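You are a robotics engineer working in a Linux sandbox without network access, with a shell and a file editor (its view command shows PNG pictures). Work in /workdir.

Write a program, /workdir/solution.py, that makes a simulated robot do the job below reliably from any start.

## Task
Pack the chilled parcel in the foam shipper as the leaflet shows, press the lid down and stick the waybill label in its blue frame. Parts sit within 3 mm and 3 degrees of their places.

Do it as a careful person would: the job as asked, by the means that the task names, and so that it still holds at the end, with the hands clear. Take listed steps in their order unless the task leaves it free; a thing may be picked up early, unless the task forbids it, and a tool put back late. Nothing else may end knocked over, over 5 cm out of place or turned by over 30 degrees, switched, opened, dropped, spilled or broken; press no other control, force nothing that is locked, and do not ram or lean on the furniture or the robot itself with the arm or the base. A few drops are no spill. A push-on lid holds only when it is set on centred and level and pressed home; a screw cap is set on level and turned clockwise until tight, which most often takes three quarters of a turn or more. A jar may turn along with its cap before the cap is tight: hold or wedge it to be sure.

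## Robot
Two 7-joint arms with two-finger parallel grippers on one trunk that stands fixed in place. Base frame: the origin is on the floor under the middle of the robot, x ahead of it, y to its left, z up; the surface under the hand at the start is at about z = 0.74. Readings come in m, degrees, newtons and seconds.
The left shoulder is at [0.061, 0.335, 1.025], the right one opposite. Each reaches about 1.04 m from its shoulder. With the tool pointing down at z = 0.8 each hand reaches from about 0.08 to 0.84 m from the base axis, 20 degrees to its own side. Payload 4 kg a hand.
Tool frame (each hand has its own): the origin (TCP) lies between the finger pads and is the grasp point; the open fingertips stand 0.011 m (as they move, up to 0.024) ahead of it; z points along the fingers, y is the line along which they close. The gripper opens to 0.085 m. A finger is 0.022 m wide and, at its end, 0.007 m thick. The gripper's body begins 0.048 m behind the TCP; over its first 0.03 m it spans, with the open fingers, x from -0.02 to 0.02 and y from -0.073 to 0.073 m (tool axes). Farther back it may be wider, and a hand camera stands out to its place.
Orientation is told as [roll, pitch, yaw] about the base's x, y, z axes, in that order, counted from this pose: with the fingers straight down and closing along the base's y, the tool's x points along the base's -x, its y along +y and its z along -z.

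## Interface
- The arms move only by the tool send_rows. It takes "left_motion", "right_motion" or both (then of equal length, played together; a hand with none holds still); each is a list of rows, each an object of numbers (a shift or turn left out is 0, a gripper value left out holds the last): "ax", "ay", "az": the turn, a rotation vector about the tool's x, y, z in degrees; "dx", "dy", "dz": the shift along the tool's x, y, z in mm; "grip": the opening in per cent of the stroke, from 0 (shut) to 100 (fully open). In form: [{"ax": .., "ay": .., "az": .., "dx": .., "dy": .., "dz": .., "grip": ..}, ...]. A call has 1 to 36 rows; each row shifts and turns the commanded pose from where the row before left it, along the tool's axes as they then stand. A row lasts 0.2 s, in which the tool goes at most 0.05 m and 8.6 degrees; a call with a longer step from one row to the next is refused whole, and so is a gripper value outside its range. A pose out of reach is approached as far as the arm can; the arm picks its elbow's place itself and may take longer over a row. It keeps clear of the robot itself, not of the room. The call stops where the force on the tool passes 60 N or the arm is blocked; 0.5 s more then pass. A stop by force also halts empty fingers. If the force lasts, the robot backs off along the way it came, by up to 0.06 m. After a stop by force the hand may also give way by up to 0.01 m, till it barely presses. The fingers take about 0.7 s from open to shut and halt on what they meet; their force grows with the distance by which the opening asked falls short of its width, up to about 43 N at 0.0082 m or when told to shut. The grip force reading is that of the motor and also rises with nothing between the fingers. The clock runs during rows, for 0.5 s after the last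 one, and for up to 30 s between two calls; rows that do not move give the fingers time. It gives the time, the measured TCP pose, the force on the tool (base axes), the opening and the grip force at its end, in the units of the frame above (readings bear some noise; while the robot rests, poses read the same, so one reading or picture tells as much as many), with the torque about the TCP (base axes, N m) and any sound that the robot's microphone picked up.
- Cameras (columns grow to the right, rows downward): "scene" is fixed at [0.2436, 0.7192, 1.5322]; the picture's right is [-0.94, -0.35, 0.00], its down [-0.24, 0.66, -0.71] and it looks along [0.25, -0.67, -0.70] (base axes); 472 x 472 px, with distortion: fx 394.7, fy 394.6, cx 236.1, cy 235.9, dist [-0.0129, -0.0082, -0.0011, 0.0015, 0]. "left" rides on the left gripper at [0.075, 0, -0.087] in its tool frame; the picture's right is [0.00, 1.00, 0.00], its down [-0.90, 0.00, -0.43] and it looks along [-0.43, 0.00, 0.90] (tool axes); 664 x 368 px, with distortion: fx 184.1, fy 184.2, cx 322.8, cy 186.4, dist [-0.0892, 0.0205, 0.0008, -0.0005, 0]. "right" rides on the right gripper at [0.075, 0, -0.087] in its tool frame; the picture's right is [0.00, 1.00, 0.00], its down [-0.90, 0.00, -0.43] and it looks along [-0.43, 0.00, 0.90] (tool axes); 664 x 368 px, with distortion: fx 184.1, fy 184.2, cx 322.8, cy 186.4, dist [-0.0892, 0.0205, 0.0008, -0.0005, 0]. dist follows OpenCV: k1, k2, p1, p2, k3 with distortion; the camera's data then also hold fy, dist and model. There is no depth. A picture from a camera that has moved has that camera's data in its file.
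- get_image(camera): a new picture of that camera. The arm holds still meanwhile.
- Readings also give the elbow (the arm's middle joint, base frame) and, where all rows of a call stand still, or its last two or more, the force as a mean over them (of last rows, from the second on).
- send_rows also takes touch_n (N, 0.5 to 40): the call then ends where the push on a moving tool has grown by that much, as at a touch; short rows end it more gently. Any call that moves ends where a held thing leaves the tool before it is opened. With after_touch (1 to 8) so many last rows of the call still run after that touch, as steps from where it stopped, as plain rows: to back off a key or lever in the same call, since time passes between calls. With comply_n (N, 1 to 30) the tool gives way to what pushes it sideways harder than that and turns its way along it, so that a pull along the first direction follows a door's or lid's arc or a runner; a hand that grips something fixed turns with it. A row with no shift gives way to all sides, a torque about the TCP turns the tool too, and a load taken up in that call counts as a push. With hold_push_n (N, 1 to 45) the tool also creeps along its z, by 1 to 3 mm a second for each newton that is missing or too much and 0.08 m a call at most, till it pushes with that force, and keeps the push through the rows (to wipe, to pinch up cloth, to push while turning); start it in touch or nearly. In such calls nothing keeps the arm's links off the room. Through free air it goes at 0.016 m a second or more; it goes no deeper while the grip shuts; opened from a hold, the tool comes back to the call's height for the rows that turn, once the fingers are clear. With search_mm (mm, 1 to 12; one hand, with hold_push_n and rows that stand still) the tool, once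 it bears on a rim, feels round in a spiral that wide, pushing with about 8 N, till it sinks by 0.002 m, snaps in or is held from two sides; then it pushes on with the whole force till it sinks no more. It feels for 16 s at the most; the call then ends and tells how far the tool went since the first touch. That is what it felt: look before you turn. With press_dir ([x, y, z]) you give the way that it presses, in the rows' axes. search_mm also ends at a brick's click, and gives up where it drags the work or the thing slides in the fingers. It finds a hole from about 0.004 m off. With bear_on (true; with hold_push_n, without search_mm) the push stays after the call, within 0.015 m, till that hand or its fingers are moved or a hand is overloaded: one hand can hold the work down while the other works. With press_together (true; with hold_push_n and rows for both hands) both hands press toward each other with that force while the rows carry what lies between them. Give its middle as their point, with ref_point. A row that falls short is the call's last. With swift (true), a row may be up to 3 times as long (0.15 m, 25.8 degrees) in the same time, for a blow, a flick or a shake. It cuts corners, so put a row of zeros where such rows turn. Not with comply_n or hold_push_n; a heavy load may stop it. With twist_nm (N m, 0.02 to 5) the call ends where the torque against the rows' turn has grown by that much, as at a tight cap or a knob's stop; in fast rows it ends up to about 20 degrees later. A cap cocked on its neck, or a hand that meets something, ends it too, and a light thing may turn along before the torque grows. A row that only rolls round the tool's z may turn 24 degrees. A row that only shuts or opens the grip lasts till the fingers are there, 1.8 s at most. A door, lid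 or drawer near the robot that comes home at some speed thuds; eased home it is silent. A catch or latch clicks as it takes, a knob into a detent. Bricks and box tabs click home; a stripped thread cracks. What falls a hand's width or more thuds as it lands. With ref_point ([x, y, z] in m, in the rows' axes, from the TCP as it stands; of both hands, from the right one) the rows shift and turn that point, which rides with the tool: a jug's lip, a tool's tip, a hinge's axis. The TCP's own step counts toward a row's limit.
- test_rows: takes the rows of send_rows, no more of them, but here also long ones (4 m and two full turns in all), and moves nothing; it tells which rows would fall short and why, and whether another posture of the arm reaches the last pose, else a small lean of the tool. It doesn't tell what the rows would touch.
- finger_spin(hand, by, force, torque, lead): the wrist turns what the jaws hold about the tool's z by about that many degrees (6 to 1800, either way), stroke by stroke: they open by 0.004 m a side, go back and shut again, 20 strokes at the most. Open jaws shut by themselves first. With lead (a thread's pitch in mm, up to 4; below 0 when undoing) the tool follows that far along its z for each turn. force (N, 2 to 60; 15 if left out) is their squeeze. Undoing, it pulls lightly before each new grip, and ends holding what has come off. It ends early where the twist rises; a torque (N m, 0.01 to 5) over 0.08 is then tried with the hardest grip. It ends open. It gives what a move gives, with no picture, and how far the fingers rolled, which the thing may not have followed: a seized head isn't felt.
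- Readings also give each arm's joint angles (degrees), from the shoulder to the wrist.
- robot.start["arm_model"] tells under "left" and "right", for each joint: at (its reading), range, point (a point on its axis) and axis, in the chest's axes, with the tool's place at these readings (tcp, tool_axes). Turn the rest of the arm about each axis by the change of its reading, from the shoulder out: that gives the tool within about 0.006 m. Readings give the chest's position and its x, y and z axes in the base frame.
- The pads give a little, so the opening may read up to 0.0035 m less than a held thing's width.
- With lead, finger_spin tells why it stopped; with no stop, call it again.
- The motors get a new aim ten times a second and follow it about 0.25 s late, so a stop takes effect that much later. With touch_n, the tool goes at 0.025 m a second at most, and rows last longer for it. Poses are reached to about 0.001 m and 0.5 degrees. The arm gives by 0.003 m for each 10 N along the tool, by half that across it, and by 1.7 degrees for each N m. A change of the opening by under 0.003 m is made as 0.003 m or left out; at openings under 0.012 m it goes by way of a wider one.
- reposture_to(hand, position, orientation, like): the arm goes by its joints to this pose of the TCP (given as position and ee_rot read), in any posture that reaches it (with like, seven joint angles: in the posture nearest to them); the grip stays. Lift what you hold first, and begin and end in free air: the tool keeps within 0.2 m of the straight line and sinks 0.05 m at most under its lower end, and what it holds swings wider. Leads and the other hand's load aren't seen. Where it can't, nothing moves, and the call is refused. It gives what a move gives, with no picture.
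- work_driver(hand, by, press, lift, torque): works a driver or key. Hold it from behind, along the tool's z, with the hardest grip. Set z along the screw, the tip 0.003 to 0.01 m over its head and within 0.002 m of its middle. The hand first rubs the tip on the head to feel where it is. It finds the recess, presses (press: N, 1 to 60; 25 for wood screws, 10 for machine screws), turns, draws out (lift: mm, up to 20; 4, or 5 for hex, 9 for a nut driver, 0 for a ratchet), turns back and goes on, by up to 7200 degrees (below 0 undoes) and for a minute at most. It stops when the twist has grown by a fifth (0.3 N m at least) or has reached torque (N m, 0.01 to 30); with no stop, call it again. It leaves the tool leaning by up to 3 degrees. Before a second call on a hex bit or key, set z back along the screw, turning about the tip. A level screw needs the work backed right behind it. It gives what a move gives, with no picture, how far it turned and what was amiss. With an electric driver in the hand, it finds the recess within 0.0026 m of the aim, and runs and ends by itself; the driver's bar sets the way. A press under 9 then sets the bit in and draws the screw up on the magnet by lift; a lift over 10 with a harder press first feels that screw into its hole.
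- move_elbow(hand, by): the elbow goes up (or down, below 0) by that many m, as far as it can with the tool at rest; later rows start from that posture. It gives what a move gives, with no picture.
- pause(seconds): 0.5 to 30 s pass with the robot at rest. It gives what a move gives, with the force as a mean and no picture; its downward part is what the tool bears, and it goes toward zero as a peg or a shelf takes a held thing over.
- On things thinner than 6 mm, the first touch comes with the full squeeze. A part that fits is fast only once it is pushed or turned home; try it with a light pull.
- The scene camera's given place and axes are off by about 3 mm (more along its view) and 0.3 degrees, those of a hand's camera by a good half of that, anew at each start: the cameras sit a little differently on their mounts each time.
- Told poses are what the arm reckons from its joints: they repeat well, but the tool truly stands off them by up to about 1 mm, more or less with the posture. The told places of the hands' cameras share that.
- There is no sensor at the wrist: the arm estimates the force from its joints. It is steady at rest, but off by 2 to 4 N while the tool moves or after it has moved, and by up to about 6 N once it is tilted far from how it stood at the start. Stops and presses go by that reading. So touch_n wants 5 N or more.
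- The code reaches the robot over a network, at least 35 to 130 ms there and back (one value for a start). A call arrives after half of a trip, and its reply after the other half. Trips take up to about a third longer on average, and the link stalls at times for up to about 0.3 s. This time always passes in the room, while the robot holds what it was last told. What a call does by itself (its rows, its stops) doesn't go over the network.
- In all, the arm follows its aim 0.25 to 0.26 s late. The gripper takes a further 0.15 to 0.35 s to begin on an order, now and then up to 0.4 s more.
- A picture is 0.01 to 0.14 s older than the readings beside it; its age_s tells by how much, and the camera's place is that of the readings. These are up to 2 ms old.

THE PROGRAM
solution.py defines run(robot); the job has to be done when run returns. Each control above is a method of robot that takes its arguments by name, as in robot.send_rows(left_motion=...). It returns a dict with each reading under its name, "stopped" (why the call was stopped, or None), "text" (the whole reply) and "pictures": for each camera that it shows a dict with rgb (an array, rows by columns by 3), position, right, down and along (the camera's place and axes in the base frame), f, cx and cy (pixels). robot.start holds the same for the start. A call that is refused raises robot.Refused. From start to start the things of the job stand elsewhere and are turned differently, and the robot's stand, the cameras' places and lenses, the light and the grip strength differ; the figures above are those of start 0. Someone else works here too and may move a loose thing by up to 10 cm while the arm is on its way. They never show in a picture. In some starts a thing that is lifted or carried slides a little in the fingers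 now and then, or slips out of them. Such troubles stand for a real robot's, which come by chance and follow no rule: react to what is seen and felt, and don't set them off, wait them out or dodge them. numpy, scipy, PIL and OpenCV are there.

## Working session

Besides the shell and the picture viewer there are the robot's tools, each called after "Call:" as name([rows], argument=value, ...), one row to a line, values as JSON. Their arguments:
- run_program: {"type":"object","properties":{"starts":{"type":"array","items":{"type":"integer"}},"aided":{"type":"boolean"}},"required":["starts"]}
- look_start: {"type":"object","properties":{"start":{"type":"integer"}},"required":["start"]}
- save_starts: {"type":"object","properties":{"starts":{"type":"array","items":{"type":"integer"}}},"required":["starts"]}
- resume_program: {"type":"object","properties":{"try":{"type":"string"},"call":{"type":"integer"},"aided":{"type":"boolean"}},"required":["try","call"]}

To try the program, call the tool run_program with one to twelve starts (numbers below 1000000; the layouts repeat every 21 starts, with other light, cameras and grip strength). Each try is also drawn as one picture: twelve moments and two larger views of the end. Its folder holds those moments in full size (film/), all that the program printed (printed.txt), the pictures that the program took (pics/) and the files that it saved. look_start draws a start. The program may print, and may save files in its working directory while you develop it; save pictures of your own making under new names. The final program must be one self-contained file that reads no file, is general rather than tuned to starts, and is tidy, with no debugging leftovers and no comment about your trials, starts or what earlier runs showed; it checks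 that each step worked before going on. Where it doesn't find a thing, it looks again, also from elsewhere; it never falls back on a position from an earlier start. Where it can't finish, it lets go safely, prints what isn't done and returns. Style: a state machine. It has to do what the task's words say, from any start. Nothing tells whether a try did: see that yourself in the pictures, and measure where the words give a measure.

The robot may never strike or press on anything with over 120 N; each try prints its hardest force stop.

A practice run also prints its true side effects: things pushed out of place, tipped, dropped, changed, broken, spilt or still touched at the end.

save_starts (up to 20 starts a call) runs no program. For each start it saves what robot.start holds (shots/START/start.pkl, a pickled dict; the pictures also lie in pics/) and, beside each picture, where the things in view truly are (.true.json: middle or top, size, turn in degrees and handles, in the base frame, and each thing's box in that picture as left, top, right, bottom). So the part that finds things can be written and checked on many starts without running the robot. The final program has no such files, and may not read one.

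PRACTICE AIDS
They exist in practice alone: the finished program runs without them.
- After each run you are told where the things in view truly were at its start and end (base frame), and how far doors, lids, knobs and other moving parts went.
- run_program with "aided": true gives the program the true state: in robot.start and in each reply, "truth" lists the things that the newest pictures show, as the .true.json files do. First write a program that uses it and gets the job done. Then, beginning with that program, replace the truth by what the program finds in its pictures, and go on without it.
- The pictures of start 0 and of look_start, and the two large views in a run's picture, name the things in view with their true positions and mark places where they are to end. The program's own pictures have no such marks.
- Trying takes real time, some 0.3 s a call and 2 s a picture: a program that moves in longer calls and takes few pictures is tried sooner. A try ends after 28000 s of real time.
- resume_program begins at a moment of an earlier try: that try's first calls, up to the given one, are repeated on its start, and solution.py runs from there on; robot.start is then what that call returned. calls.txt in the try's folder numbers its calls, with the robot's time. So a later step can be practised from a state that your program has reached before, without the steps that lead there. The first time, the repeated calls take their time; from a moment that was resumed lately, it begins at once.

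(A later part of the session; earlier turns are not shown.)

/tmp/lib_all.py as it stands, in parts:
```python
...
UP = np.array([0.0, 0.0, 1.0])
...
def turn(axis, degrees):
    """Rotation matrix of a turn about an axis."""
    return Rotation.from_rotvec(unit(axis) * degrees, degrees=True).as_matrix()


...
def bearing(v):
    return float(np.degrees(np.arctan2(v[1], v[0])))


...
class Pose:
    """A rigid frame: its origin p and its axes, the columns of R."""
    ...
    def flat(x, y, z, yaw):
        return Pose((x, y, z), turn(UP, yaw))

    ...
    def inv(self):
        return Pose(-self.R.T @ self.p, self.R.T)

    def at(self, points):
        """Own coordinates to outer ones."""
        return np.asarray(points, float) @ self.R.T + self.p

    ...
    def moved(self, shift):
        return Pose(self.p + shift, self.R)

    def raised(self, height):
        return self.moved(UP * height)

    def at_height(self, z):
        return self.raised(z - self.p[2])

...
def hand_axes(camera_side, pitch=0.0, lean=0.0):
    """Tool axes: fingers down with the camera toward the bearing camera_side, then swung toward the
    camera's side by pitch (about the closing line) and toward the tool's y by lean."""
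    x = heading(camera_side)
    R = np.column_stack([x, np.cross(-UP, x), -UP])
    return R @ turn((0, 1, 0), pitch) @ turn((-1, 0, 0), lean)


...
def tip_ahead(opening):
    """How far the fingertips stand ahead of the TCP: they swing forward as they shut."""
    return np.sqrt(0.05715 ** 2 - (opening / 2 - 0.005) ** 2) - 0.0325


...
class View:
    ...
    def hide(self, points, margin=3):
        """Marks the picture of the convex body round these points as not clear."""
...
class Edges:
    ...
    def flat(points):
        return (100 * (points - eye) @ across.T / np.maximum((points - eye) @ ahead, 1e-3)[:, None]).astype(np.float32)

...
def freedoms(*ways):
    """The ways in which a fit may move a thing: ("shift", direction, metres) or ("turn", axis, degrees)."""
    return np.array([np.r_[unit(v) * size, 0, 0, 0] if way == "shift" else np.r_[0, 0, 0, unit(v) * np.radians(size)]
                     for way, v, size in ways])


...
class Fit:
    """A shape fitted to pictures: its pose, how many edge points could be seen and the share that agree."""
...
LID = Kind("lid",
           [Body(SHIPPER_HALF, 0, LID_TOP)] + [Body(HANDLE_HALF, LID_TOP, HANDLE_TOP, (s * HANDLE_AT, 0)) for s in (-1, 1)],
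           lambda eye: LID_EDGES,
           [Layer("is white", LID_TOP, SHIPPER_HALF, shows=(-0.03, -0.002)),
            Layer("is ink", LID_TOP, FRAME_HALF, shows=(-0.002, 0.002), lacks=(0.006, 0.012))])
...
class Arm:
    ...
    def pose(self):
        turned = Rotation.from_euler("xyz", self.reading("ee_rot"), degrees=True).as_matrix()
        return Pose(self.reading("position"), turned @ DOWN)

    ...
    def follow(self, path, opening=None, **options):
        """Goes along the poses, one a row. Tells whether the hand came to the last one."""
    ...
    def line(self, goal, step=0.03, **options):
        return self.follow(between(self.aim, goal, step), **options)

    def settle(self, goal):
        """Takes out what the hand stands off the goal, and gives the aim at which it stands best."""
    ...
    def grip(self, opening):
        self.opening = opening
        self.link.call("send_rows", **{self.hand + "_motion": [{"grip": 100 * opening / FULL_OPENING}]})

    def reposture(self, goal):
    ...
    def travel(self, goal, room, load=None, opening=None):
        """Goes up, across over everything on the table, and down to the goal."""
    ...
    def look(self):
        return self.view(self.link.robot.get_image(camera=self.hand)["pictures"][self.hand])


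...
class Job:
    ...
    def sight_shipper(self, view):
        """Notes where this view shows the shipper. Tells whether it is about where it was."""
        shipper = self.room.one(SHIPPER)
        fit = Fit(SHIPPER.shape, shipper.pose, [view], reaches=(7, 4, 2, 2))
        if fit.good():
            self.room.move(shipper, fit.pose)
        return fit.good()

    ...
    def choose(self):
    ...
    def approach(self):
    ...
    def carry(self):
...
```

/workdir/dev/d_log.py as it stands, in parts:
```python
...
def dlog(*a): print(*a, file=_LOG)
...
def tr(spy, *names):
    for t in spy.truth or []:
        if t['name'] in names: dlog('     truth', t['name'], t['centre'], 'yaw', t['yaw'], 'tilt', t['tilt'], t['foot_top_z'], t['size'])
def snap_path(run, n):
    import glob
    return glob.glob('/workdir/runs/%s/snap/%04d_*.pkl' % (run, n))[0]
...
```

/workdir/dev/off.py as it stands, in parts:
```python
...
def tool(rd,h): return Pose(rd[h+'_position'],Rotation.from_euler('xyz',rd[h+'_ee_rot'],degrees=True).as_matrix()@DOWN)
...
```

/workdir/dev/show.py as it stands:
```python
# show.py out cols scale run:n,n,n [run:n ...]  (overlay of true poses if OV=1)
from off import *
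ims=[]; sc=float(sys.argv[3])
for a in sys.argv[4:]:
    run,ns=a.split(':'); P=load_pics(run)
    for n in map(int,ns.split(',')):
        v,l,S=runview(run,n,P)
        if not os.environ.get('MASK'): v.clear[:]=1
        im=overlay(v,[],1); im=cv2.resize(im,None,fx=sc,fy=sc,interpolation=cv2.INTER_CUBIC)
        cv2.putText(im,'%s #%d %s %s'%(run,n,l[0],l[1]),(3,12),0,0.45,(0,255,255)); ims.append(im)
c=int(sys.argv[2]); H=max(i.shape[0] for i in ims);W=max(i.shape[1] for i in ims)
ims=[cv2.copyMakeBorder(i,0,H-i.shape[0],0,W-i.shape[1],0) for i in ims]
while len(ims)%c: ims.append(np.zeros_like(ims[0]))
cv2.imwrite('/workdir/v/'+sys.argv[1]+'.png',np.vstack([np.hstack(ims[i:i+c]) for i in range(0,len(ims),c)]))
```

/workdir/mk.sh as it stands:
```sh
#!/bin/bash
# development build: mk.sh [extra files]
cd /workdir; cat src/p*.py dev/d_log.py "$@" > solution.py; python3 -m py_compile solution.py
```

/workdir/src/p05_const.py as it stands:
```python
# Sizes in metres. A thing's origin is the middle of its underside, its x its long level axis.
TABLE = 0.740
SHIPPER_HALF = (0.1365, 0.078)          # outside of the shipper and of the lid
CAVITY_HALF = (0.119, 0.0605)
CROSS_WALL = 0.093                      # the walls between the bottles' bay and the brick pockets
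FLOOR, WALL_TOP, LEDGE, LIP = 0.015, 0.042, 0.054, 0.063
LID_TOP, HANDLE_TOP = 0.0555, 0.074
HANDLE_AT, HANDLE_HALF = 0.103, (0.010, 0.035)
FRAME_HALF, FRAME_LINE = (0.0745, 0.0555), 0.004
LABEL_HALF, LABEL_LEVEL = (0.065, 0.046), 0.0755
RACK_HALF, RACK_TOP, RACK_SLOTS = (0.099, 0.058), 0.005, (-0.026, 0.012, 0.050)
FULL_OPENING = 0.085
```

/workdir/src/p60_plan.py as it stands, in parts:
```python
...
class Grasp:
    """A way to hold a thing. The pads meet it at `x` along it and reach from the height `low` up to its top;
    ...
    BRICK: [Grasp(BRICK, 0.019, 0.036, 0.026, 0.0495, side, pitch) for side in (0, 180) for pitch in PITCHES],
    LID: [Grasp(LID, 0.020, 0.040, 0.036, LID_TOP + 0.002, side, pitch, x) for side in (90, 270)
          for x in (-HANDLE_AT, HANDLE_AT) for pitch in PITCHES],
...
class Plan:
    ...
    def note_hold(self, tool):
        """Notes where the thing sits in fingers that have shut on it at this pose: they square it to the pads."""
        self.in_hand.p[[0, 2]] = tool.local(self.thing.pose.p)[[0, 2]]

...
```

```bash
cd /workdir && sed -i 's/HANDLE_AT, HANDLE_HALF = 0.103, (0.010, 0.035)/HANDLE_AT, HANDLE_HALF = 0.101, (0.011, 0.035)/' src/p05_const.py && sed -i 's/LID: \[Grasp(LID, 0.020, 0.040, 0.036/LID: [Grasp(LID, 0.022, 0.040, 0.036/' src/p60_plan.py && cat > dev/x4.py <<'E'
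RESUME=(snap_path('009_start3',257),'choose')
FREE6=freedoms(("shift",(1,0,0),0.005),("shift",(0,1,0),0.005),("shift",UP,0.008),("turn",UP,3),("turn",(1,0,0),3),("turn",(0,1,0),3))
def HOOK(job,spy):
    job.choose(); plan=job.plan; arm=plan.arm; obs=job.arms[1]; room=job.room
    job.approach(); lid=plan.thing
    def see(tag):
        dlog(tag); obs.look(); tr(spy,'foam lid','foam shipper')
    pick=plan.pick(); arm.line(pick,0.01); arm.settle(pick); arm.grip(0.0205); plan.note_hold(arm.pose)
    arm.line(pick.raised(0.04),0.006)
    job.carry(); tr(spy,'foam lid')
    obs.travel(Pose((0.44,-0.09,0.905),hand_axes(270,-45)),room)
    target=plan.target(room); s=np.sign(plan.grasp.tool.p[0])
    hinge=Pose((s*(SHIPPER_HALF[0]-0.008),0,0))
    tipped=target@hinge@Pose((s*0.0015,0,0.003),turn((0,s,0),10))@hinge.inv()
    put=tipped@plan.in_hand.inv()
    arm.line(put.at_height(arm.aim.p[2])); see('above')
    entry=put.raised(0.012)
    arm.line(entry,0.005); put=put.moved(arm.settle(entry).p-entry.p); see('entry')
    arm.line(put,0.003); see('put')
    arm.grip(0.036); arm.follow([arm.aim]*2); see('open')
    arm.line(arm.aim.moved(-0.04*arm.aim.R[:,2]),0.01); see('up')
    arm.line(Pose(target.p-0.03*pick.R[:,0],hand_axes(bearing(arm.aim.R[:,0]))).at_height(0.93),opening=FULL_OPENING)
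    f=Fit(LID.shape,target,[arm.look()],FREE6,reaches=(8,4,2,2)); dlog(f.pose.p,f.pose.tilt)
    lid.pose=target
    top = target.at([0, 0, LID_TOP + tip_ahead(0)])
    press = Pose(top, arm.aim.R)
    arm.line(press.raised(0.025),opening=0); arm.settle(press.raised(0.025))
    arm.line(press.raised(-0.01), 0.003, touch_n=6); see('touch')
    for k in range(7):
        arm.line(arm.aim.raised(-0.002)); arm.aim=press.at_height(arm.aim.p[2]) if 0 else arm.aim; see('push')
    arm.line(press.raised(0.03)); see('off')
    arm.line(Pose(target.p-0.03*pick.R[:,0],hand_axes(bearing(arm.aim.R[:,0]))).at_height(0.93),opening=FULL_OPENING)
    f=Fit(LID.shape,target,[arm.look()],FREE6,reaches=(8,4,2,2)); dlog(f.pose.p,f.pose.tilt)
E
./mk.sh dev/x4.py
cat > lg.sh <<'E'
#!/bin/bash
# lg.sh run [from [to]] : compact log
f=$(ls -d /workdir/runs/$1*|head -1)/log.txt
sed 's/ q \[[^]]*\]//; s/ \[0.273, 0.156, 0.0[0-9]*\]//; s/; the commanded pose.*//' $f | cut -c1-${W:-170} | sed -n "${2:-1},${3:-\$}p"
E
chmod +x lg.sh
```

```text
(no output)
```

Call:
resume_program(try="009_start3", call=257, aided=true)

```text
start 3: the program ran to its end; ended at 512 s after 45 calls; force stops 0; side effects: none; picture: runs/013_start3/film.png
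truly, at the start (base frame, m): foam shipper middle [0.484, 0.077, 0.771], turned 4.0 degrees; long divider middle [0.763, 0.03, 0.767], turned -90.0 degrees; short divider middle [0.725, 0.03, 0.767], turned -90.0 degrees; short divider middle [0.687, 0.03, 0.767], turned -90.0 degrees; chilli sauce bottle middle [0.618, -0.098, 0.779], turned -72.0 degrees; honey bottle middle [0.698, -0.354, 0.779], turned -131.0 degrees; chilli sauce bottle middle [0.566, -0.194, 0.779], turned -36.0 degrees; chilli sauce bottle middle [0.453, -0.356, 0.779], turned 163.0 degrees; honey bottle middle [0.716, -0.128, 0.779], turned 111.0 degrees; chilli sauce bottle middle [0.425, -0.178, 0.779], turned 45.0 degrees; ice brick middle [0.335, 0.349, 0.774], turned 142.0 degrees; ice brick middle [0.623, 0.437, 0.774], turned -33.0 degrees; ice brick middle [0.378, 0.236, 0.774], turned 121.0 degrees; ice brick middle [0.857, 0.391, 0.774], turned -126.0 degrees; foam lid middle [0.588, 0.27, 0.777], turned -2.0 degrees; waybill label middle [0.718, -0.24, 0.815], turned -90.0 degrees
truly, at the end (base frame, m): foam shipper middle [0.484, 0.077, 0.771], turned 4.0 degrees; ice brick middle [0.593, 0.054, 0.789], turned -176.0 degrees; ice brick middle [0.589, 0.115, 0.789], turned -176.0 degrees; foam lid middle [0.443, 0.075, 0.835], turned 4.0 degrees; waybill label middle [0.718, -0.24, 0.815], turned -90.0 degrees; label feeder middle [0.736, -0.24, 0.777], turned -90.0 degrees; leaflet middle [0.886, 0.094, 0.873], turned -88.0 degrees
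```

```bash
cd /workdir && ./lg.sh 013 | grep -v "pic right"
```

```text
== choose #257 t451.7 
== approach #257 t451.7 lid left pitch 0 lean 0 depth 16 cost 0
  #258 t453.8 send_ l n7 [0.4845, 0.2719, 0.857] F [2.1, 0.2, 0.5] w 0.0395 0.0 
  #259 pic left | true-believed base [1.4, 0.8, 0.0] yaw -0.2 tilt 0 | shipper [1.9, 0.6] 0.2
  #260 t455.8 send_ l n5 [0.4854, 0.2719, 0.8221] F [1.8, -0.5, 1.6] w 0.0395 0.1 
  #261 t456.8 send_ l n2 [0.4856, 0.2718, 0.8225] F [1.8, -0.4, 1.6] w 0.0395 0.0 
  #262 t458.9 send_ l n1 [0.4858, 0.272, 0.823] F [0.8, 0.6, -0.4] w 0.0209 0.1 
  #263 t459.5 send_ l n8 [0.4855, 0.2714, 0.827] F [0.4, 1.5, -2.5] w 0.0217 4.2 stopped in row 1 (left hand): the held thing left the tool
== carry #263 t459.5 
  #264 t462.1 send_ l n10 [0.3777, 0.1203, 0.9526] F [1.9, 0.3, -0.5] w 0.0209 2.0 
  #265 pic left | true-believed tool [-0.5, 1.4, 4.1] yaw 0.2 tilt 1 | shipper [1.9, 0.6] 0.2
     fit[check_hold] share 0.45 n206 shift [1.4, -0.9, 3.1] turn 2.4
     fit[sight_shipper] share 0.97 n98 shift [-0.6, 1.1, 0.0] turn 0.2
     truth foam lid [0.477, 0.127, 0.902] yaw 4.0 tilt 1 [0.861, 0.942]
  #266 t470.0 send_ r n36 [0.4381, -0.1259, 0.9174] F [3.1, 2.3, 1.8] w 0.0847 0.1 
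  #267 t472.6 send_ r n5 [0.439, -0.0994, 0.9079] F [4.3, 1.6, 0.5] w 0.0847 0.0 right hand out of reach, approached as far as the arm can: row 4 (row 4: joint 7 at its e
  #268 t485.0 repos r n0 [0.4399, -0.0898, 0.9048] F [2.1, 2.8, 0.2] w 0.0847 0.1 
  #269 t486.1 send_ l n3 [0.3637, 0.0693, 0.9517] F [1.8, -0.2, -1.2] w 0.0209 2.0 
above
     truth foam shipper [0.484, 0.077, 0.771] yaw 4.0 tilt 0 [0.74, 0.803]
     truth foam lid [0.468, 0.076, 0.904] yaw 4.0 tilt 1 [0.864, 0.945]
  #271 t489.4 send_ l n13 [0.3641, 0.0701, 0.8958] F [0.8, -0.5, 0.6] w 0.0209 1.9 
entry
     truth foam shipper [0.484, 0.077, 0.771] yaw 4.0 tilt 0 [0.74, 0.803]
     truth foam lid [0.468, 0.077, 0.847] yaw 4.0 tilt 1 [0.808, 0.886]
  #273 t491.3 send_ l n6 [0.364, 0.0701, 0.884] F [1.0, 0.0, -0.4] w 0.0205 1.5 
put
     truth foam shipper [0.484, 0.077, 0.771] yaw 4.0 tilt 0 [0.74, 0.803]
     truth foam lid [0.469, 0.078, 0.838] yaw 4.0 tilt 2 [0.796, 0.88]
  #275 t492.4 send_ l n1 [0.3638, 0.07, 0.8841] F [0.6, 0.1, 0.0] w 0.0365 0.6 
  #276 t493.6 send_ l n3 [0.3638, 0.07, 0.8841] F [0.8, 0.1, -0.1] w 0.0365 0.8 
open
     truth foam shipper [0.484, 0.077, 0.771] yaw 4.0 tilt 0 [0.74, 0.803]
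     truth foam lid [0.461, 0.076, 0.836] yaw 4.0 tilt 2 [0.795, 0.878]
  #278 t495.5 send_ l n6 [0.3574, 0.0692, 0.9238] F [-0.1, -0.1, -0.8] w 0.0365 0.0 
up
     truth foam shipper [0.484, 0.077, 0.771] yaw 4.0 tilt 0 [0.74, 0.803]
     truth foam lid [0.446, 0.075, 0.835] yaw 4.0 tilt 2 [0.792, 0.877]
  #280 t497.3 send_ l n6 [0.4827, 0.1079, 0.9302] F [0.7, 0.3, 0.4] w 0.0851 0.0 
  #281 pic left | true-believed tool [29.5, 139.4, 49.2] yaw 0.0 tilt 2 | shipper [2.6, -0.5] 0.0
     fit[HOOK] share 0.44 n299 shift [0.1, 0.1, 4.8] turn 2.1
[0.48153583 0.07761858 0.7988026 ] 2.1145883029845405
  #282 t498.8 send_ l n3 [0.4815, 0.0778, 0.8991] F [1.7, 1.0, -0.4] w 0.0 12.7 
  #283 t501.3 send_ l n13 [0.4816, 0.0776, 0.8782] F [1.8, 0.2, 0.4] w 0.0 28.1 stopped in row 10 (left hand): the force on the tool changed by as much as was asked
touch
     truth foam shipper [0.484, 0.077, 0.771] yaw 4.0 tilt 0 [0.74, 0.803]
     truth foam lid [0.445, 0.075, 0.834] yaw 4.0 tilt 2 [0.792, 0.876]
  #285 t502.4 send_ l n2 [0.4818, 0.0778, 0.8759] F [2.3, 0.3, 1.2] w 0.0 27.9 
push
     truth foam shipper [0.484, 0.077, 0.771] yaw 4.0 tilt 0 [0.739, 0.803]
     truth foam lid [0.445, 0.075, 0.832] yaw 4.0 tilt 2 [0.79, 0.875]
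  #287 t503.5 send_ l n2 [0.4815, 0.0777, 0.8744] F [2.1, 0.6, 1.3] w 0.0 28.2 
push
     truth foam shipper [0.484, 0.077, 0.771] yaw 4.0 tilt 0 [0.739, 0.803]
     truth foam lid [0.445, 0.075, 0.831] yaw 4.0 tilt 2 [0.789, 0.873]
  #289 t504.6 send_ l n2 [0.4818, 0.0776, 0.8727] F [1.8, 0.3, 1.9] w 0.0 27.6 
push
     truth foam shipper [0.484, 0.077, 0.771] yaw 4.0 tilt 0 [0.739, 0.802]
     truth foam lid [0.444, 0.075, 0.83] yaw 4.0 tilt 2 [0.788, 0.872]
  #291 t505.7 send_ l n2 [0.4818, 0.0775, 0.871] F [2.0, 0.8, 3.1] w 0.0 27.8 
push
     truth foam shipper [0.484, 0.077, 0.77] yaw 4.0 tilt 0 [0.739, 0.802]
     truth foam lid [0.444, 0.075, 0.829] yaw 4.0 tilt 2 [0.788, 0.87]
  #293 t506.8 send_ l n2 [0.4822, 0.0775, 0.8691] F [2.0, 0.9, 4.5] w 0.0 28.3 
push
     truth foam shipper [0.484, 0.077, 0.77] yaw 4.0 tilt 0 [0.739, 0.802]
     truth foam lid [0.444, 0.075, 0.828] yaw 4.0 tilt 1 [0.789, 0.868]
  #295 t507.8 send_ l n2 [0.4818, 0.0777, 0.8677] F [2.3, 0.3, 5.5] w 0.0 25.0 
push
     truth foam shipper [0.484, 0.077, 0.77] yaw 4.0 tilt 0 [0.738, 0.801]
     truth foam lid [0.444, 0.075, 0.828] yaw 4.0 tilt 1 [0.79, 0.866]
  #297 t508.9 send_ l n2 [0.4823, 0.0773, 0.8663] F [1.1, 0.9, 6.4] w 0.0 28.2 
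push
     truth foam shipper [0.484, 0.077, 0.769] yaw 4.0 tilt 0 [0.738, 0.801]
     truth foam lid [0.444, 0.075, 0.828] yaw 4.0 tilt 0 [0.79, 0.865]
  #299 t510.2 send_ l n3 [0.4805, 0.0783, 0.9015] F [1.3, 0.0, -0.6] w 0.0 27.7 
off
     truth foam shipper [0.484, 0.077, 0.771] yaw 4.0 tilt 0 [0.74, 0.803]
     truth foam lid [0.443, 0.075, 0.834] yaw 4.0 tilt 2 [0.792, 0.877]
  #301 t511.5 send_ l n3 [0.4825, 0.1076, 0.9297] F [1.3, 0.3, -1.1] w 0.0817 0.0 
  #302 pic left | true-believed tool [29.3, 142.7, 48.3] yaw 0.2 tilt 2 | shipper [2.6, -0.5] 0.0
     fit[HOOK] share 0.42 n297 shift [0.3, -0.0, 4.1] turn 2.2
[0.4817091  0.07746659 0.7981268 ] 2.1874804147711284
== end t511.5
```

```bash
cd /workdir/dev && python3 show.py a 2 1 013:265,270,272,274,277,279 && grep "#26[4-9] t\|#27[0-3] t" ../runs/013_start3/log.txt | cut -c1-160
```

```text
  #264 t462.1 send_ l n10 [0.3777, 0.1203, 0.9526] F [1.9, 0.3, -0.5] w 0.0209 2.0 q [31, 16, -3, 106, 1, 58, 52] 
  #266 t470.0 send_ r n36 [0.4381, -0.1259, 0.9174] F [3.1, 2.3, 1.8] w 0.0847 0.1 q [-47, 45, -78, 130, 70, 15, 164] 
  #267 t472.6 send_ r n5 [0.439, -0.0994, 0.9079] F [4.3, 1.6, 0.5] w 0.0847 0.0 q [-26, 108, -135, 121, 89, 94, 175] right hand out of reach, approached as far
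  #268 t485.0 repos r n0 [0.4399, -0.0898, 0.9048] F [2.1, 2.8, 0.2] w 0.0847 0.1 q [-17, 34, -28, 117, -51, 39, -54] 
  #269 t486.1 send_ l n3 [0.3637, 0.0693, 0.9517] F [1.8, -0.2, -1.2] w 0.0209 2.0 q [43, 14, -4, 110, 11, 50, 32] 
  #271 t489.4 send_ l n13 [0.3641, 0.0701, 0.8958] F [0.8, -0.5, 0.6] w 0.0209 1.9 q [45, 19, -1, 115, 13, 40, 30] 
  #273 t491.3 send_ l n6 [0.364, 0.0701, 0.884] F [1.0, 0.0, -0.4] w 0.0205 1.5 q [45, 21, -1, 116, 13, 37, 30] 
```

View /workdir/v/a.png

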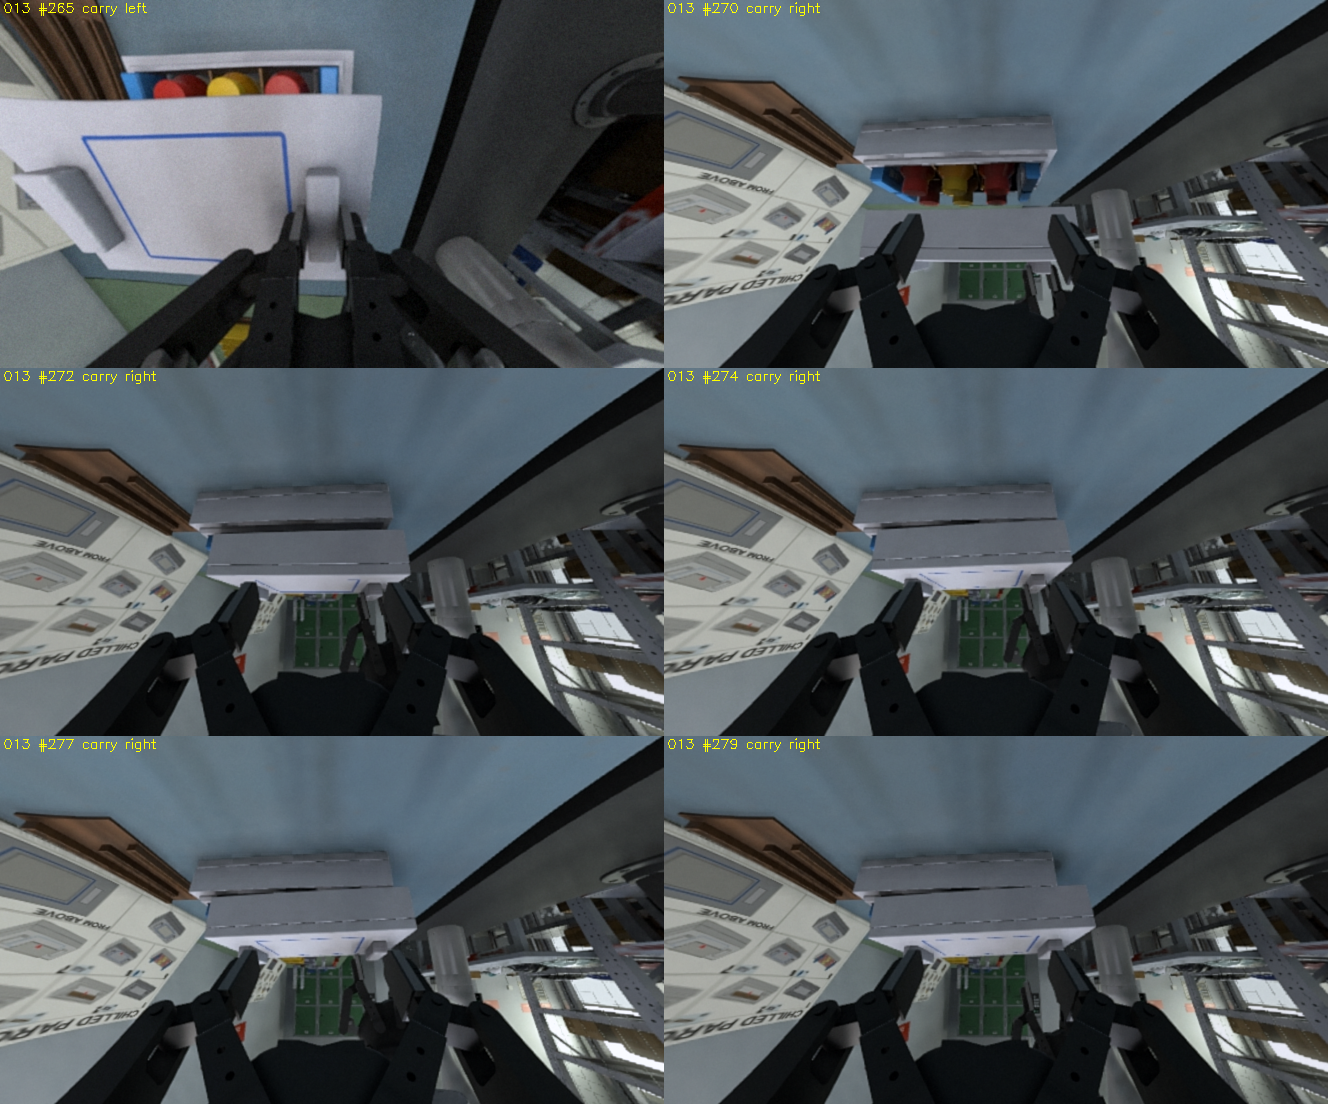

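```bash
cd /workdir && python3 - <<'E'
s=open('src/p60_plan.py').read()
s=s.replace("""    LID: [Grasp(LID, 0.022, 0.040, 0.036, LID_TOP + 0.002, side, pitch, x) for side in (90, 270)
""","""    LID: [Grasp(LID, 0.050, FULL_OPENING, FULL_OPENING, LID_TOP + 0.001, side, pitch, x) for side in (0, 180)
""")
open('src/p60_plan.py','w').write(s)
E
cat > dev/x5.py <<'E'
RESUME=(snap_path('009_start3',257),'choose')
FREE6=freedoms(("shift",(1,0,0),0.005),("shift",(0,1,0),0.005),("shift",UP,0.008),("turn",UP,3),("turn",(1,0,0),3),("turn",(0,1,0),3))
def HOOK(job,spy):
    job.choose(); plan=job.plan; arm=plan.arm; obs=job.arms[1]; room=job.room
    job.approach(); lid=plan.thing
    def see(tag):
        dlog(tag); obs.look(); tr(spy,'foam lid','foam shipper')
    def own(tag):
        dlog(tag); v=arm.look(); tr(spy,'foam lid','foam shipper'); return v
    obs.reposture(Pose((0.44,-0.09,0.905),hand_axes(270,-45)))
    for rep in range(3):
        pick=plan.pick(); arm.line(pick.raised(0.02)); arm.line(pick,0.01); arm.settle(pick); arm.grip(0); arm.follow([arm.aim]*2); plan.in_hand=plan.grasp.tool.inv(); plan.note_hold(arm.pose)
        arm.line(pick.raised(0.05),0.006)
        above = plan.put(room).raised(0.06); arm.travel(above,room,plan)
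        view=own('above'); view.hide((arm.pose@plan.in_hand).at(LID.corners*[1,0.65,1])); job.sight_shipper(view)
        put=plan.put(room).raised(0.039); entry=put.raised(0.006)
        arm.line(entry,0.005); put=put.moved(arm.settle(entry).p-entry.p); see('entry')
        arm.line(put.raised([0.001,-0.001,0.004][rep]),0.003); see('put')
        arm.grip(FULL_OPENING); see('open'); arm.follow([arm.aim]*4); see('open')
        target=plan.target(room)
        arm.line(Pose(target.p-0.03*pick.R[:,0],hand_axes(bearing(arm.aim.R[:,0]))).at_height(0.95),opening=FULL_OPENING)
        f=Fit(LID.shape,target,[own('over')],FREE6,reaches=(8,4,2,2)); dlog(f.pose.p,f.pose.tilt)
        lid.pose=Pose.flat(*f.pose.p[:2],target.p[2]+0.003,f.pose.yaw)
        if rep==2: break
    top = target.at([0, 0, LID_TOP + tip_ahead(0)])
    press = Pose(top, arm.aim.R)
    arm.line(press.raised(0.025),opening=0); arm.settle(press.raised(0.025))
    arm.line(press.raised(-0.01), 0.003, touch_n=6); see('touch')
    for k in range(8):
        arm.line(arm.aim.raised(-0.003)); see('push')
    arm.line(press.raised(0.03)); see('off')
    arm.line(Pose(target.p-0.03*pick.R[:,0],hand_axes(bearing(arm.aim.R[:,0]))).at_height(0.95),opening=FULL_OPENING)
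    f=Fit(LID.shape,target,[arm.look()],FREE6,reaches=(8,4,2,2)); dlog(f.pose.p,f.pose.tilt)
E
./mk.sh dev/x5.py
```

```text
(no output)
```

Call:
resume_program(try="009_start3", call=257, aided=true)

```text
start 3: the program ran to its end; ended at 543 s after 89 calls; force stops 0; side effects: none; picture: runs/014_start3/film.png
truly, at the start (base frame, m): foam shipper middle [0.484, 0.077, 0.771], turned 4.0 degrees; long divider middle [0.763, 0.03, 0.767], turned -90.0 degrees; short divider middle [0.725, 0.03, 0.767], turned -90.0 degrees; short divider middle [0.687, 0.03, 0.767], turned -90.0 degrees; chilli sauce bottle middle [0.618, -0.098, 0.779], turned -72.0 degrees; honey bottle middle [0.698, -0.354, 0.779], turned -131.0 degrees; chilli sauce bottle middle [0.566, -0.194, 0.779], turned -36.0 degrees; chilli sauce bottle middle [0.453, -0.356, 0.779], turned 163.0 degrees; honey bottle middle [0.716, -0.128, 0.779], turned 111.0 degrees; chilli sauce bottle middle [0.425, -0.178, 0.779], turned 45.0 degrees; ice brick middle [0.335, 0.349, 0.774], turned 142.0 degrees; ice brick middle [0.623, 0.437, 0.774], turned -33.0 degrees; ice brick middle [0.378, 0.236, 0.774], turned 121.0 degrees; ice brick middle [0.857, 0.391, 0.774], turned -126.0 degrees; foam lid middle [0.588, 0.27, 0.777], turned -2.0 degrees; waybill label middle [0.718, -0.24, 0.815], turned -90.0 degrees
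truly, at the end (base frame, m): foam shipper middle [0.486, 0.078, 0.771], turned 4.0 degrees; foam lid middle [0.494, 0.078, 0.835], turned 4.0 degrees; waybill label middle [0.718, -0.24, 0.815], turned -90.0 degrees; label feeder middle [0.736, -0.24, 0.777], turned -90.0 degrees; leaflet middle [0.886, 0.094, 0.873], turned -88.0 degrees; print head middle [0.555, -0.5, 0.765], turned -90.0 degrees
```

```bash
cd /workdir && ./lg.sh 014 | grep -v "pic right\|truth foam shipper \[0.484, 0.077, 0.771\] yaw 4.0 tilt 0"
```

```text
== choose #257 t451.7 
== approach #257 t451.7 lid left pitch 0 lean 0 depth 17 cost 0
  #258 t455.8 send_ l n17 [0.6869, 0.2659, 0.8539] F [1.4, -0.5, 1.3] w 0.0851 0.0 
  #259 pic left | true-believed base [1.4, 0.8, 0.0] yaw -0.2 tilt 0 | shipper [1.9, 0.6] 0.2
  #260 t460.6 repos r n0 [0.4398, -0.0901, 0.905] F [4.1, 1.1, 0.7] w 0.0847 0.1 
  #261 t461.6 send_ l n2 [0.6863, 0.2656, 0.8396] F [1.2, 1.3, 0.3] w 0.0851 0.0 
  #262 t463.0 send_ l n4 [0.6863, 0.2658, 0.8165] F [1.0, 0.1, 0.7] w 0.0851 0.2 
  #263 t464.0 send_ l n2 [0.6874, 0.2663, 0.8175] F [-0.1, -0.4, 0.1] w 0.0851 0.0 
  #264 t465.0 send_ l n2 [0.6873, 0.2663, 0.8175] F [-0.1, -0.4, 0.1] w 0.0851 0.1 
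  #265 t466.7 send_ l n1 [0.6872, 0.2655, 0.8189] F [0.1, -0.6, 2.5] w 0.0524 26.5 
  #266 t467.9 send_ l n3 [0.6871, 0.2657, 0.8208] F [-0.8, -0.2, 5.3] w 0.0422 27.8 
  #267 t470.3 send_ l n9 [0.6872, 0.2665, 0.8643] F [1.2, 0.2, -2.0] w 0.041 31.8 
  #268 t472.7 send_ l n9 [0.5815, 0.0827, 0.9334] F [1.1, 2.1, -1.1] w 0.041 32.2 
above
  #269 pic left | true-believed base [-104.0, -190.6, 113.0] yaw 4.5 tilt 0 | shipper [1.9, 0.6] 0.2
     truth foam lid [0.482, 0.078, 0.89] yaw 3.0 tilt 0 [0.852, 0.927]
     fit[sight_shipper] share 0.75 n32 shift [0.2, -0.1, 0.0] turn 0.2
  #270 t474.4 send_ l n5 [0.5818, 0.0832, 0.9182] F [1.0, 0.2, 0.8] w 0.041 32.4 
  #271 t475.4 send_ l n2 [0.5831, 0.0835, 0.9192] F [1.4, 1.0, 0.2] w 0.041 32.4 
entry
     truth foam lid [0.484, 0.078, 0.875] yaw 3.0 tilt 0 [0.838, 0.912]
  #273 t476.7 send_ l n3 [0.5827, 0.0836, 0.914] F [0.9, 0.2, 0.6] w 0.041 32.2 
put
     truth foam lid [0.483, 0.078, 0.871] yaw 3.0 tilt 0 [0.833, 0.908]
  #275 t478.6 send_ l n1 [0.583, 0.0835, 0.9147] F [0.8, -0.2, 0.8] w 0.0851 0.0 
open
     truth foam lid [0.484, 0.077, 0.831] yaw 4.0 tilt 0 [0.794, 0.868]
  #277 t480.2 send_ l n5 [0.5829, 0.0835, 0.9146] F [0.7, -0.1, 0.8] w 0.0851 0.1 
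open
     truth foam lid [0.484, 0.077, 0.831] yaw 4.0 tilt 0 [0.794, 0.868]
  #279 t482.1 send_ l n6 [0.452, 0.0769, 0.9503] F [0.1, -0.2, -0.4] w 0.0851 0.1 
over
  #280 pic left | true-believed base [-102.0, -191.6, 54.0] yaw 5.5 tilt 0 | shipper [1.8, 0.7] -0.1
     truth foam lid [0.484, 0.077, 0.831] yaw 4.0 tilt 0 [0.794, 0.868]
     fit[HOOK] share 0.99 n272 shift [-0.1, 1.0, -0.6] turn 0.5
[0.48211573 0.07727497 0.79340141] 0.3983088193628011
  #281 t484.0 send_ l n6 [0.5834, 0.0841, 0.8945] F [1.0, 0.6, -1.4] w 0.0851 0.0 
  #282 t485.4 send_ l n4 [0.5838, 0.0843, 0.8753] F [1.1, 0.0, -0.3] w 0.0851 0.1 
  #283 t486.4 send_ l n2 [0.5826, 0.0838, 0.8743] F [2.2, -0.5, -0.1] w 0.0851 0.1 
  #284 t488.1 send_ l n1 [0.5828, 0.0835, 0.8758] F [2.7, -2.4, 3.2] w 0.068 31.1 
  #285 t489.3 send_ l n3 [0.5828, 0.0837, 0.8758] F [2.6, -2.3, 3.5] w 0.068 30.9 
  #286 t491.9 send_ l n10 [0.5837, 0.0844, 0.9244] F [1.4, 0.5, -3.3] w 0.0699 34.9 
  #287 t493.1 send_ l n3 [0.5841, 0.0839, 0.9333] F [1.3, -0.5, -1.7] w 0.0699 35.1 
above
  #288 pic left | true-believed base [4.9, 0.7, 51.0] yaw 0.2 tilt 2 | shipper [2.8, 1.7] -0.1
     truth foam shipper [0.485, 0.078, 0.771] yaw 4.0 tilt 0 [0.74, 0.803]
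     truth foam lid [0.487, 0.078, 0.885] yaw 4.0 tilt 2 [0.842, 0.928]
     fit[sight_shipper] share 0.40 n20 shift [-4.6, -11.6, 0.0] turn 5.6
  #289 t494.6 send_ l n4 [0.584, 0.0836, 0.9182] F [1.3, 0.4, -0.2] w 0.0699 34.9 
  #290 t495.6 send_ l n2 [0.5828, 0.0833, 0.9172] F [1.0, 0.3, 0.0] w 0.0699 34.3 
entry
     truth foam shipper [0.485, 0.078, 0.771] yaw 4.0 tilt 0 [0.74, 0.803]
     truth foam lid [0.486, 0.077, 0.869] yaw 4.0 tilt 2 [0.826, 0.912]
  #292 t497.0 send_ l n4 [0.5832, 0.0833, 0.9099] F [1.3, 0.2, -0.2] w 0.0699 34.7 
put
     truth foam shipper [0.485, 0.078, 0.771] yaw 4.0 tilt 0 [0.74, 0.803]
     truth foam lid [0.486, 0.077, 0.861] yaw 4.0 tilt 2 [0.818, 0.904]
  #294 t498.5 send_ l n1 [0.5833, 0.0833, 0.9102] F [1.1, 0.2, 0.3] w 0.0847 0.0 
open
     truth foam shipper [0.485, 0.078, 0.771] yaw 4.0 tilt 0 [0.74, 0.803]
     truth foam lid [0.493, 0.078, 0.835] yaw 4.0 tilt 2 [0.794, 0.877]
  #296 t500.2 send_ l n5 [0.5833, 0.0833, 0.9101] F [1.1, 0.2, 0.4] w 0.0847 0.2 
open
     truth foam shipper [0.485, 0.078, 0.771] yaw 4.0 tilt 0 [0.74, 0.803]
     truth foam lid [0.493, 0.078, 0.835] yaw 4.0 tilt 2 [0.794, 0.877]
  #298 t502.1 send_ l n6 [0.4525, 0.0736, 0.9499] F [1.4, 0.7, 0.4] w 0.0847 0.1 
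over
  #299 pic left | true-believed base [10.9, 0.7, 1.0] yaw 0.2 tilt 2 | shipper [2.8, 1.7] -0.1
     truth foam shipper [0.485, 0.078, 0.771] yaw 4.0 tilt 0 [0.74, 0.803]
     truth foam lid [0.493, 0.078, 0.835] yaw 4.0 tilt 2 [0.794, 0.877]
     fit[HOOK] share 0.94 n261 shift [7.7, 1.6, 3.7] turn 2.3
[0.48994532 0.07787655 0.79769254] 2.3262482001974987
  #300 t504.1 send_ l n6 [0.5915, 0.0853, 0.895] F [0.6, 1.1, -0.4] w 0.0847 0.1 
  #301 t505.5 send_ l n4 [0.592, 0.0847, 0.8743] F [2.0, 0.4, 2.7] w 0.0847 0.0 
  #302 t506.4 send_ l n2 [0.5905, 0.0855, 0.8746] F [1.8, 0.7, 1.6] w 0.0847 0.1 
  #303 t507.4 send_ l n2 [0.5912, 0.0842, 0.8746] F [1.6, 0.4, 1.0] w 0.0847 0.0 
  #304 t508.4 send_ l n2 [0.5907, 0.0854, 0.8746] F [1.9, 1.0, 1.0] w 0.0847 0.0 
  #305 t510.3 send_ l n1 [0.5908, 0.0853, 0.8751] F [2.0, 1.4, 0.3] w 0.0699 35.0 
  #306 t511.5 send_ l n3 [0.5907, 0.0853, 0.8751] F [1.9, 1.4, 0.2] w 0.0699 34.7 
  #307 t514.1 send_ l n10 [0.5909, 0.0854, 0.9247] F [2.1, 0.3, -1.4] w 0.0699 34.9 
  #308 t515.3 send_ l n3 [0.5836, 0.0834, 0.9312] F [1.6, 0.4, -1.4] w 0.0699 34.7 
above
  #309 pic left | true-believed base [-3.9, -0.9, 57.0] yaw -0.0 tilt 2 | shipper [2.8, 1.7] -0.1
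     truth foam shipper [0.485, 0.078, 0.771] yaw 4.0 tilt 0 [0.74, 0.803]
     truth foam lid [0.486, 0.077, 0.891] yaw 4.0 tilt 2 [0.85, 0.933]
     fit[sight_shipper] share 0.47 n32 shift [5.3, 9.9, 0.0] turn 3.4
  #310 t517.0 send_ l n5 [0.5841, 0.0839, 0.9163] F [0.7, 0.3, 1.8] w 0.0699 34.8 
  #311 t518.0 send_ l n2 [0.583, 0.0836, 0.9164] F [1.3, 0.1, 1.0] w 0.0699 35.1 
entry
     truth foam shipper [0.485, 0.078, 0.771] yaw 4.0 tilt 0 [0.74, 0.803]
     truth foam lid [0.486, 0.077, 0.877] yaw 4.0 tilt 2 [0.835, 0.918]
  #313 t519.1 send_ l n2 [0.5833, 0.0835, 0.9141] F [0.4, 0.2, 1.0] w 0.0699 35.1 
put
     truth foam shipper [0.485, 0.078, 0.771] yaw 4.0 tilt 0 [0.74, 0.803]
     truth foam lid [0.486, 0.077, 0.874] yaw 4.0 tilt 2 [0.833, 0.916]
  #315 t520.4 send_ l n1 [0.5834, 0.0834, 0.9144] F [0.3, 0.6, 1.2] w 0.0847 0.0 
open
     truth foam shipper [0.485, 0.078, 0.771] yaw 4.0 tilt 0 [0.74, 0.803]
     truth foam lid [0.493, 0.078, 0.835] yaw 4.0 tilt 2 [0.794, 0.877]
  #317 t522.0 send_ l n5 [0.5834, 0.0834, 0.9143] F [0.3, 0.5, 1.1] w 0.0847 0.0 
open
     truth foam shipper [0.485, 0.078, 0.771] yaw 4.0 tilt 0 [0.74, 0.803]
     truth foam lid [0.493, 0.078, 0.835] yaw 4.0 tilt 2 [0.794, 0.877]
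  #319 t523.9 send_ l n6 [0.4524, 0.0742, 0.9492] F [1.8, -0.8, 0.0] w 0.0847 0.0 
over
  #320 pic left | true-believed base [3.1, 0.1, 1.0] yaw -0.0 tilt 2 | shipper [2.8, 1.7] -0.1
     truth foam shipper [0.485, 0.078, 0.771] yaw 4.0 tilt 0 [0.74, 0.803]
     truth foam lid [0.493, 0.078, 0.835] yaw 4.0 tilt 2 [0.794, 0.877]
     fit[HOOK] share 0.94 n258 shift [7.0, 1.2, 3.5] turn 2.3
[0.48923914 0.07752388 0.79745711] 2.285393676940475
  #321 t525.7 send_ l n3 [0.4824, 0.0769, 0.8977] F [1.1, 1.0, 0.6] w 0.0 27.9 
  #322 t526.7 send_ l n2 [0.4829, 0.076, 0.8991] F [1.6, 1.2, -0.6] w 0.0 28.3 
  #323 t527.7 send_ l n2 [0.4818, 0.0766, 0.8988] F [1.4, 0.2, -0.5] w 0.0 27.8 
  #324 t528.7 send_ l n2 [0.4819, 0.0765, 0.8989] F [1.4, 0.1, -0.5] w 0.0 28.2 
  #325 t531.2 send_ l n13 [0.4823, 0.076, 0.8768] F [0.8, -0.3, 0.6] w 0.0 26.4 stopped in row 10 (left hand): the force on the tool changed by as much as was asked
touch
     truth foam shipper [0.485, 0.078, 0.771] yaw 4.0 tilt 0 [0.74, 0.803]
     truth foam lid [0.493, 0.078, 0.834] yaw 4.0 tilt 2 [0.792, 0.876]
  #327 t532.3 send_ l n2 [0.4823, 0.0755, 0.8746] F [1.5, -1.3, 1.8] w 0.0 25.3 
push
     truth foam shipper [0.485, 0.078, 0.771] yaw 4.0 tilt 0 [0.739, 0.802]
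     truth foam lid [0.492, 0.078, 0.832] yaw 4.0 tilt 2 [0.791, 0.874]
  #329 t533.4 send_ l n2 [0.4824, 0.0758, 0.8718] F [2.1, -0.2, 2.0] w 0.0 24.8 
push
     truth foam shipper [0.485, 0.078, 0.771] yaw 4.0 tilt 0 [0.739, 0.802]
     truth foam lid [0.492, 0.078, 0.83] yaw 4.0 tilt 2 [0.789, 0.871]
  #331 t534.5 send_ l n2 [0.4819, 0.0759, 0.8689] F [1.8, 0.3, 2.7] w 0.0 24.9 
push
     truth foam shipper [0.485, 0.078, 0.77] yaw 4.0 tilt 0 [0.738, 0.801]
     truth foam lid [0.492, 0.078, 0.829] yaw 4.0 tilt 1 [0.79, 0.867]
  #333 t535.5 send_ l n2 [0.4818, 0.0759, 0.8665] F [1.7, 1.2, 6.1] w 0.0 25.0 
push
     truth foam shipper [0.485, 0.078, 0.769] yaw 4.0 tilt 0 [0.738, 0.801]
     truth foam lid [0.492, 0.078, 0.828] yaw 4.0 tilt 0 [0.791, 0.865]
  #335 t536.6 send_ l n2 [0.4823, 0.076, 0.8651] F [0.1, 1.1, 10.0] w 0.0 24.3 
push
     truth foam shipper [0.485, 0.078, 0.768] yaw 4.0 tilt 0 [0.737, 0.8]
     truth foam lid [0.492, 0.078, 0.828] yaw 4.0 tilt 0 [0.791, 0.865]
  #337 t537.7 send_ l n2 [0.4824, 0.076, 0.8644] F [0.3, 1.5, 12.9] w 0.0 25.1 
push
     truth foam shipper [0.485, 0.078, 0.768] yaw 4.0 tilt 0 [0.736, 0.799]
     truth foam lid [0.493, 0.078, 0.828] yaw 4.0 tilt 0 [0.79, 0.865]
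  #339 t538.8 send_ l n2 [0.4825, 0.0757, 0.8634] F [-0.4, 2.1, 16.5] w 0.0 25.1 
push
     truth foam shipper [0.486, 0.078, 0.767] yaw 4.0 tilt 0 [0.736, 0.799]
     truth foam lid [0.493, 0.078, 0.827] yaw 4.0 tilt 0 [0.79, 0.864]
  #341 t539.9 send_ l n2 [0.4827, 0.0757, 0.8629] F [-1.2, 1.5, 20.7] w 0.0 24.1 
push
     truth foam shipper [0.486, 0.078, 0.767] yaw 4.0 tilt 0 [0.736, 0.799]
     truth foam lid [0.493, 0.078, 0.827] yaw 4.0 tilt 0 [0.79, 0.864]
  #343 t541.1 send_ l n3 [0.4812, 0.0762, 0.8934] F [1.1, -0.2, -1.8] w 0.0 27.9 
off
     truth foam shipper [0.486, 0.078, 0.771] yaw 4.0 tilt 0 [0.74, 0.803]
     truth foam lid [0.494, 0.078, 0.834] yaw 4.0 tilt 2 [0.793, 0.876]
  #345 t542.6 send_ l n4 [0.4526, 0.0748, 0.9503] F [0.2, 0.3, -0.8] w 0.0851 0.1 
  #346 pic left | true-believed base [4.8, 0.5, 1.0] yaw -0.2 tilt 2 | shipper [3.8, 1.7] -0.1
     fit[HOOK] share 0.93 n261 shift [8.6, 2.1, 3.8] turn 2.3
[0.49082153 0.0783882  0.79777831] 2.2674326074104663
== end t542.6
```

```bash
cd /workdir/dev && python3 show.py a 2 1 014:259,269,274,276,280,295 && grep -i "sound\|click" ../runs/014_start3/calls.txt | head; tail -3 ../runs/014_start3/calls.txt | cut -c1-300
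```

```text
344 541.2 s get_image
345 542.6 s send_rows
346 542.7 s get_image
```

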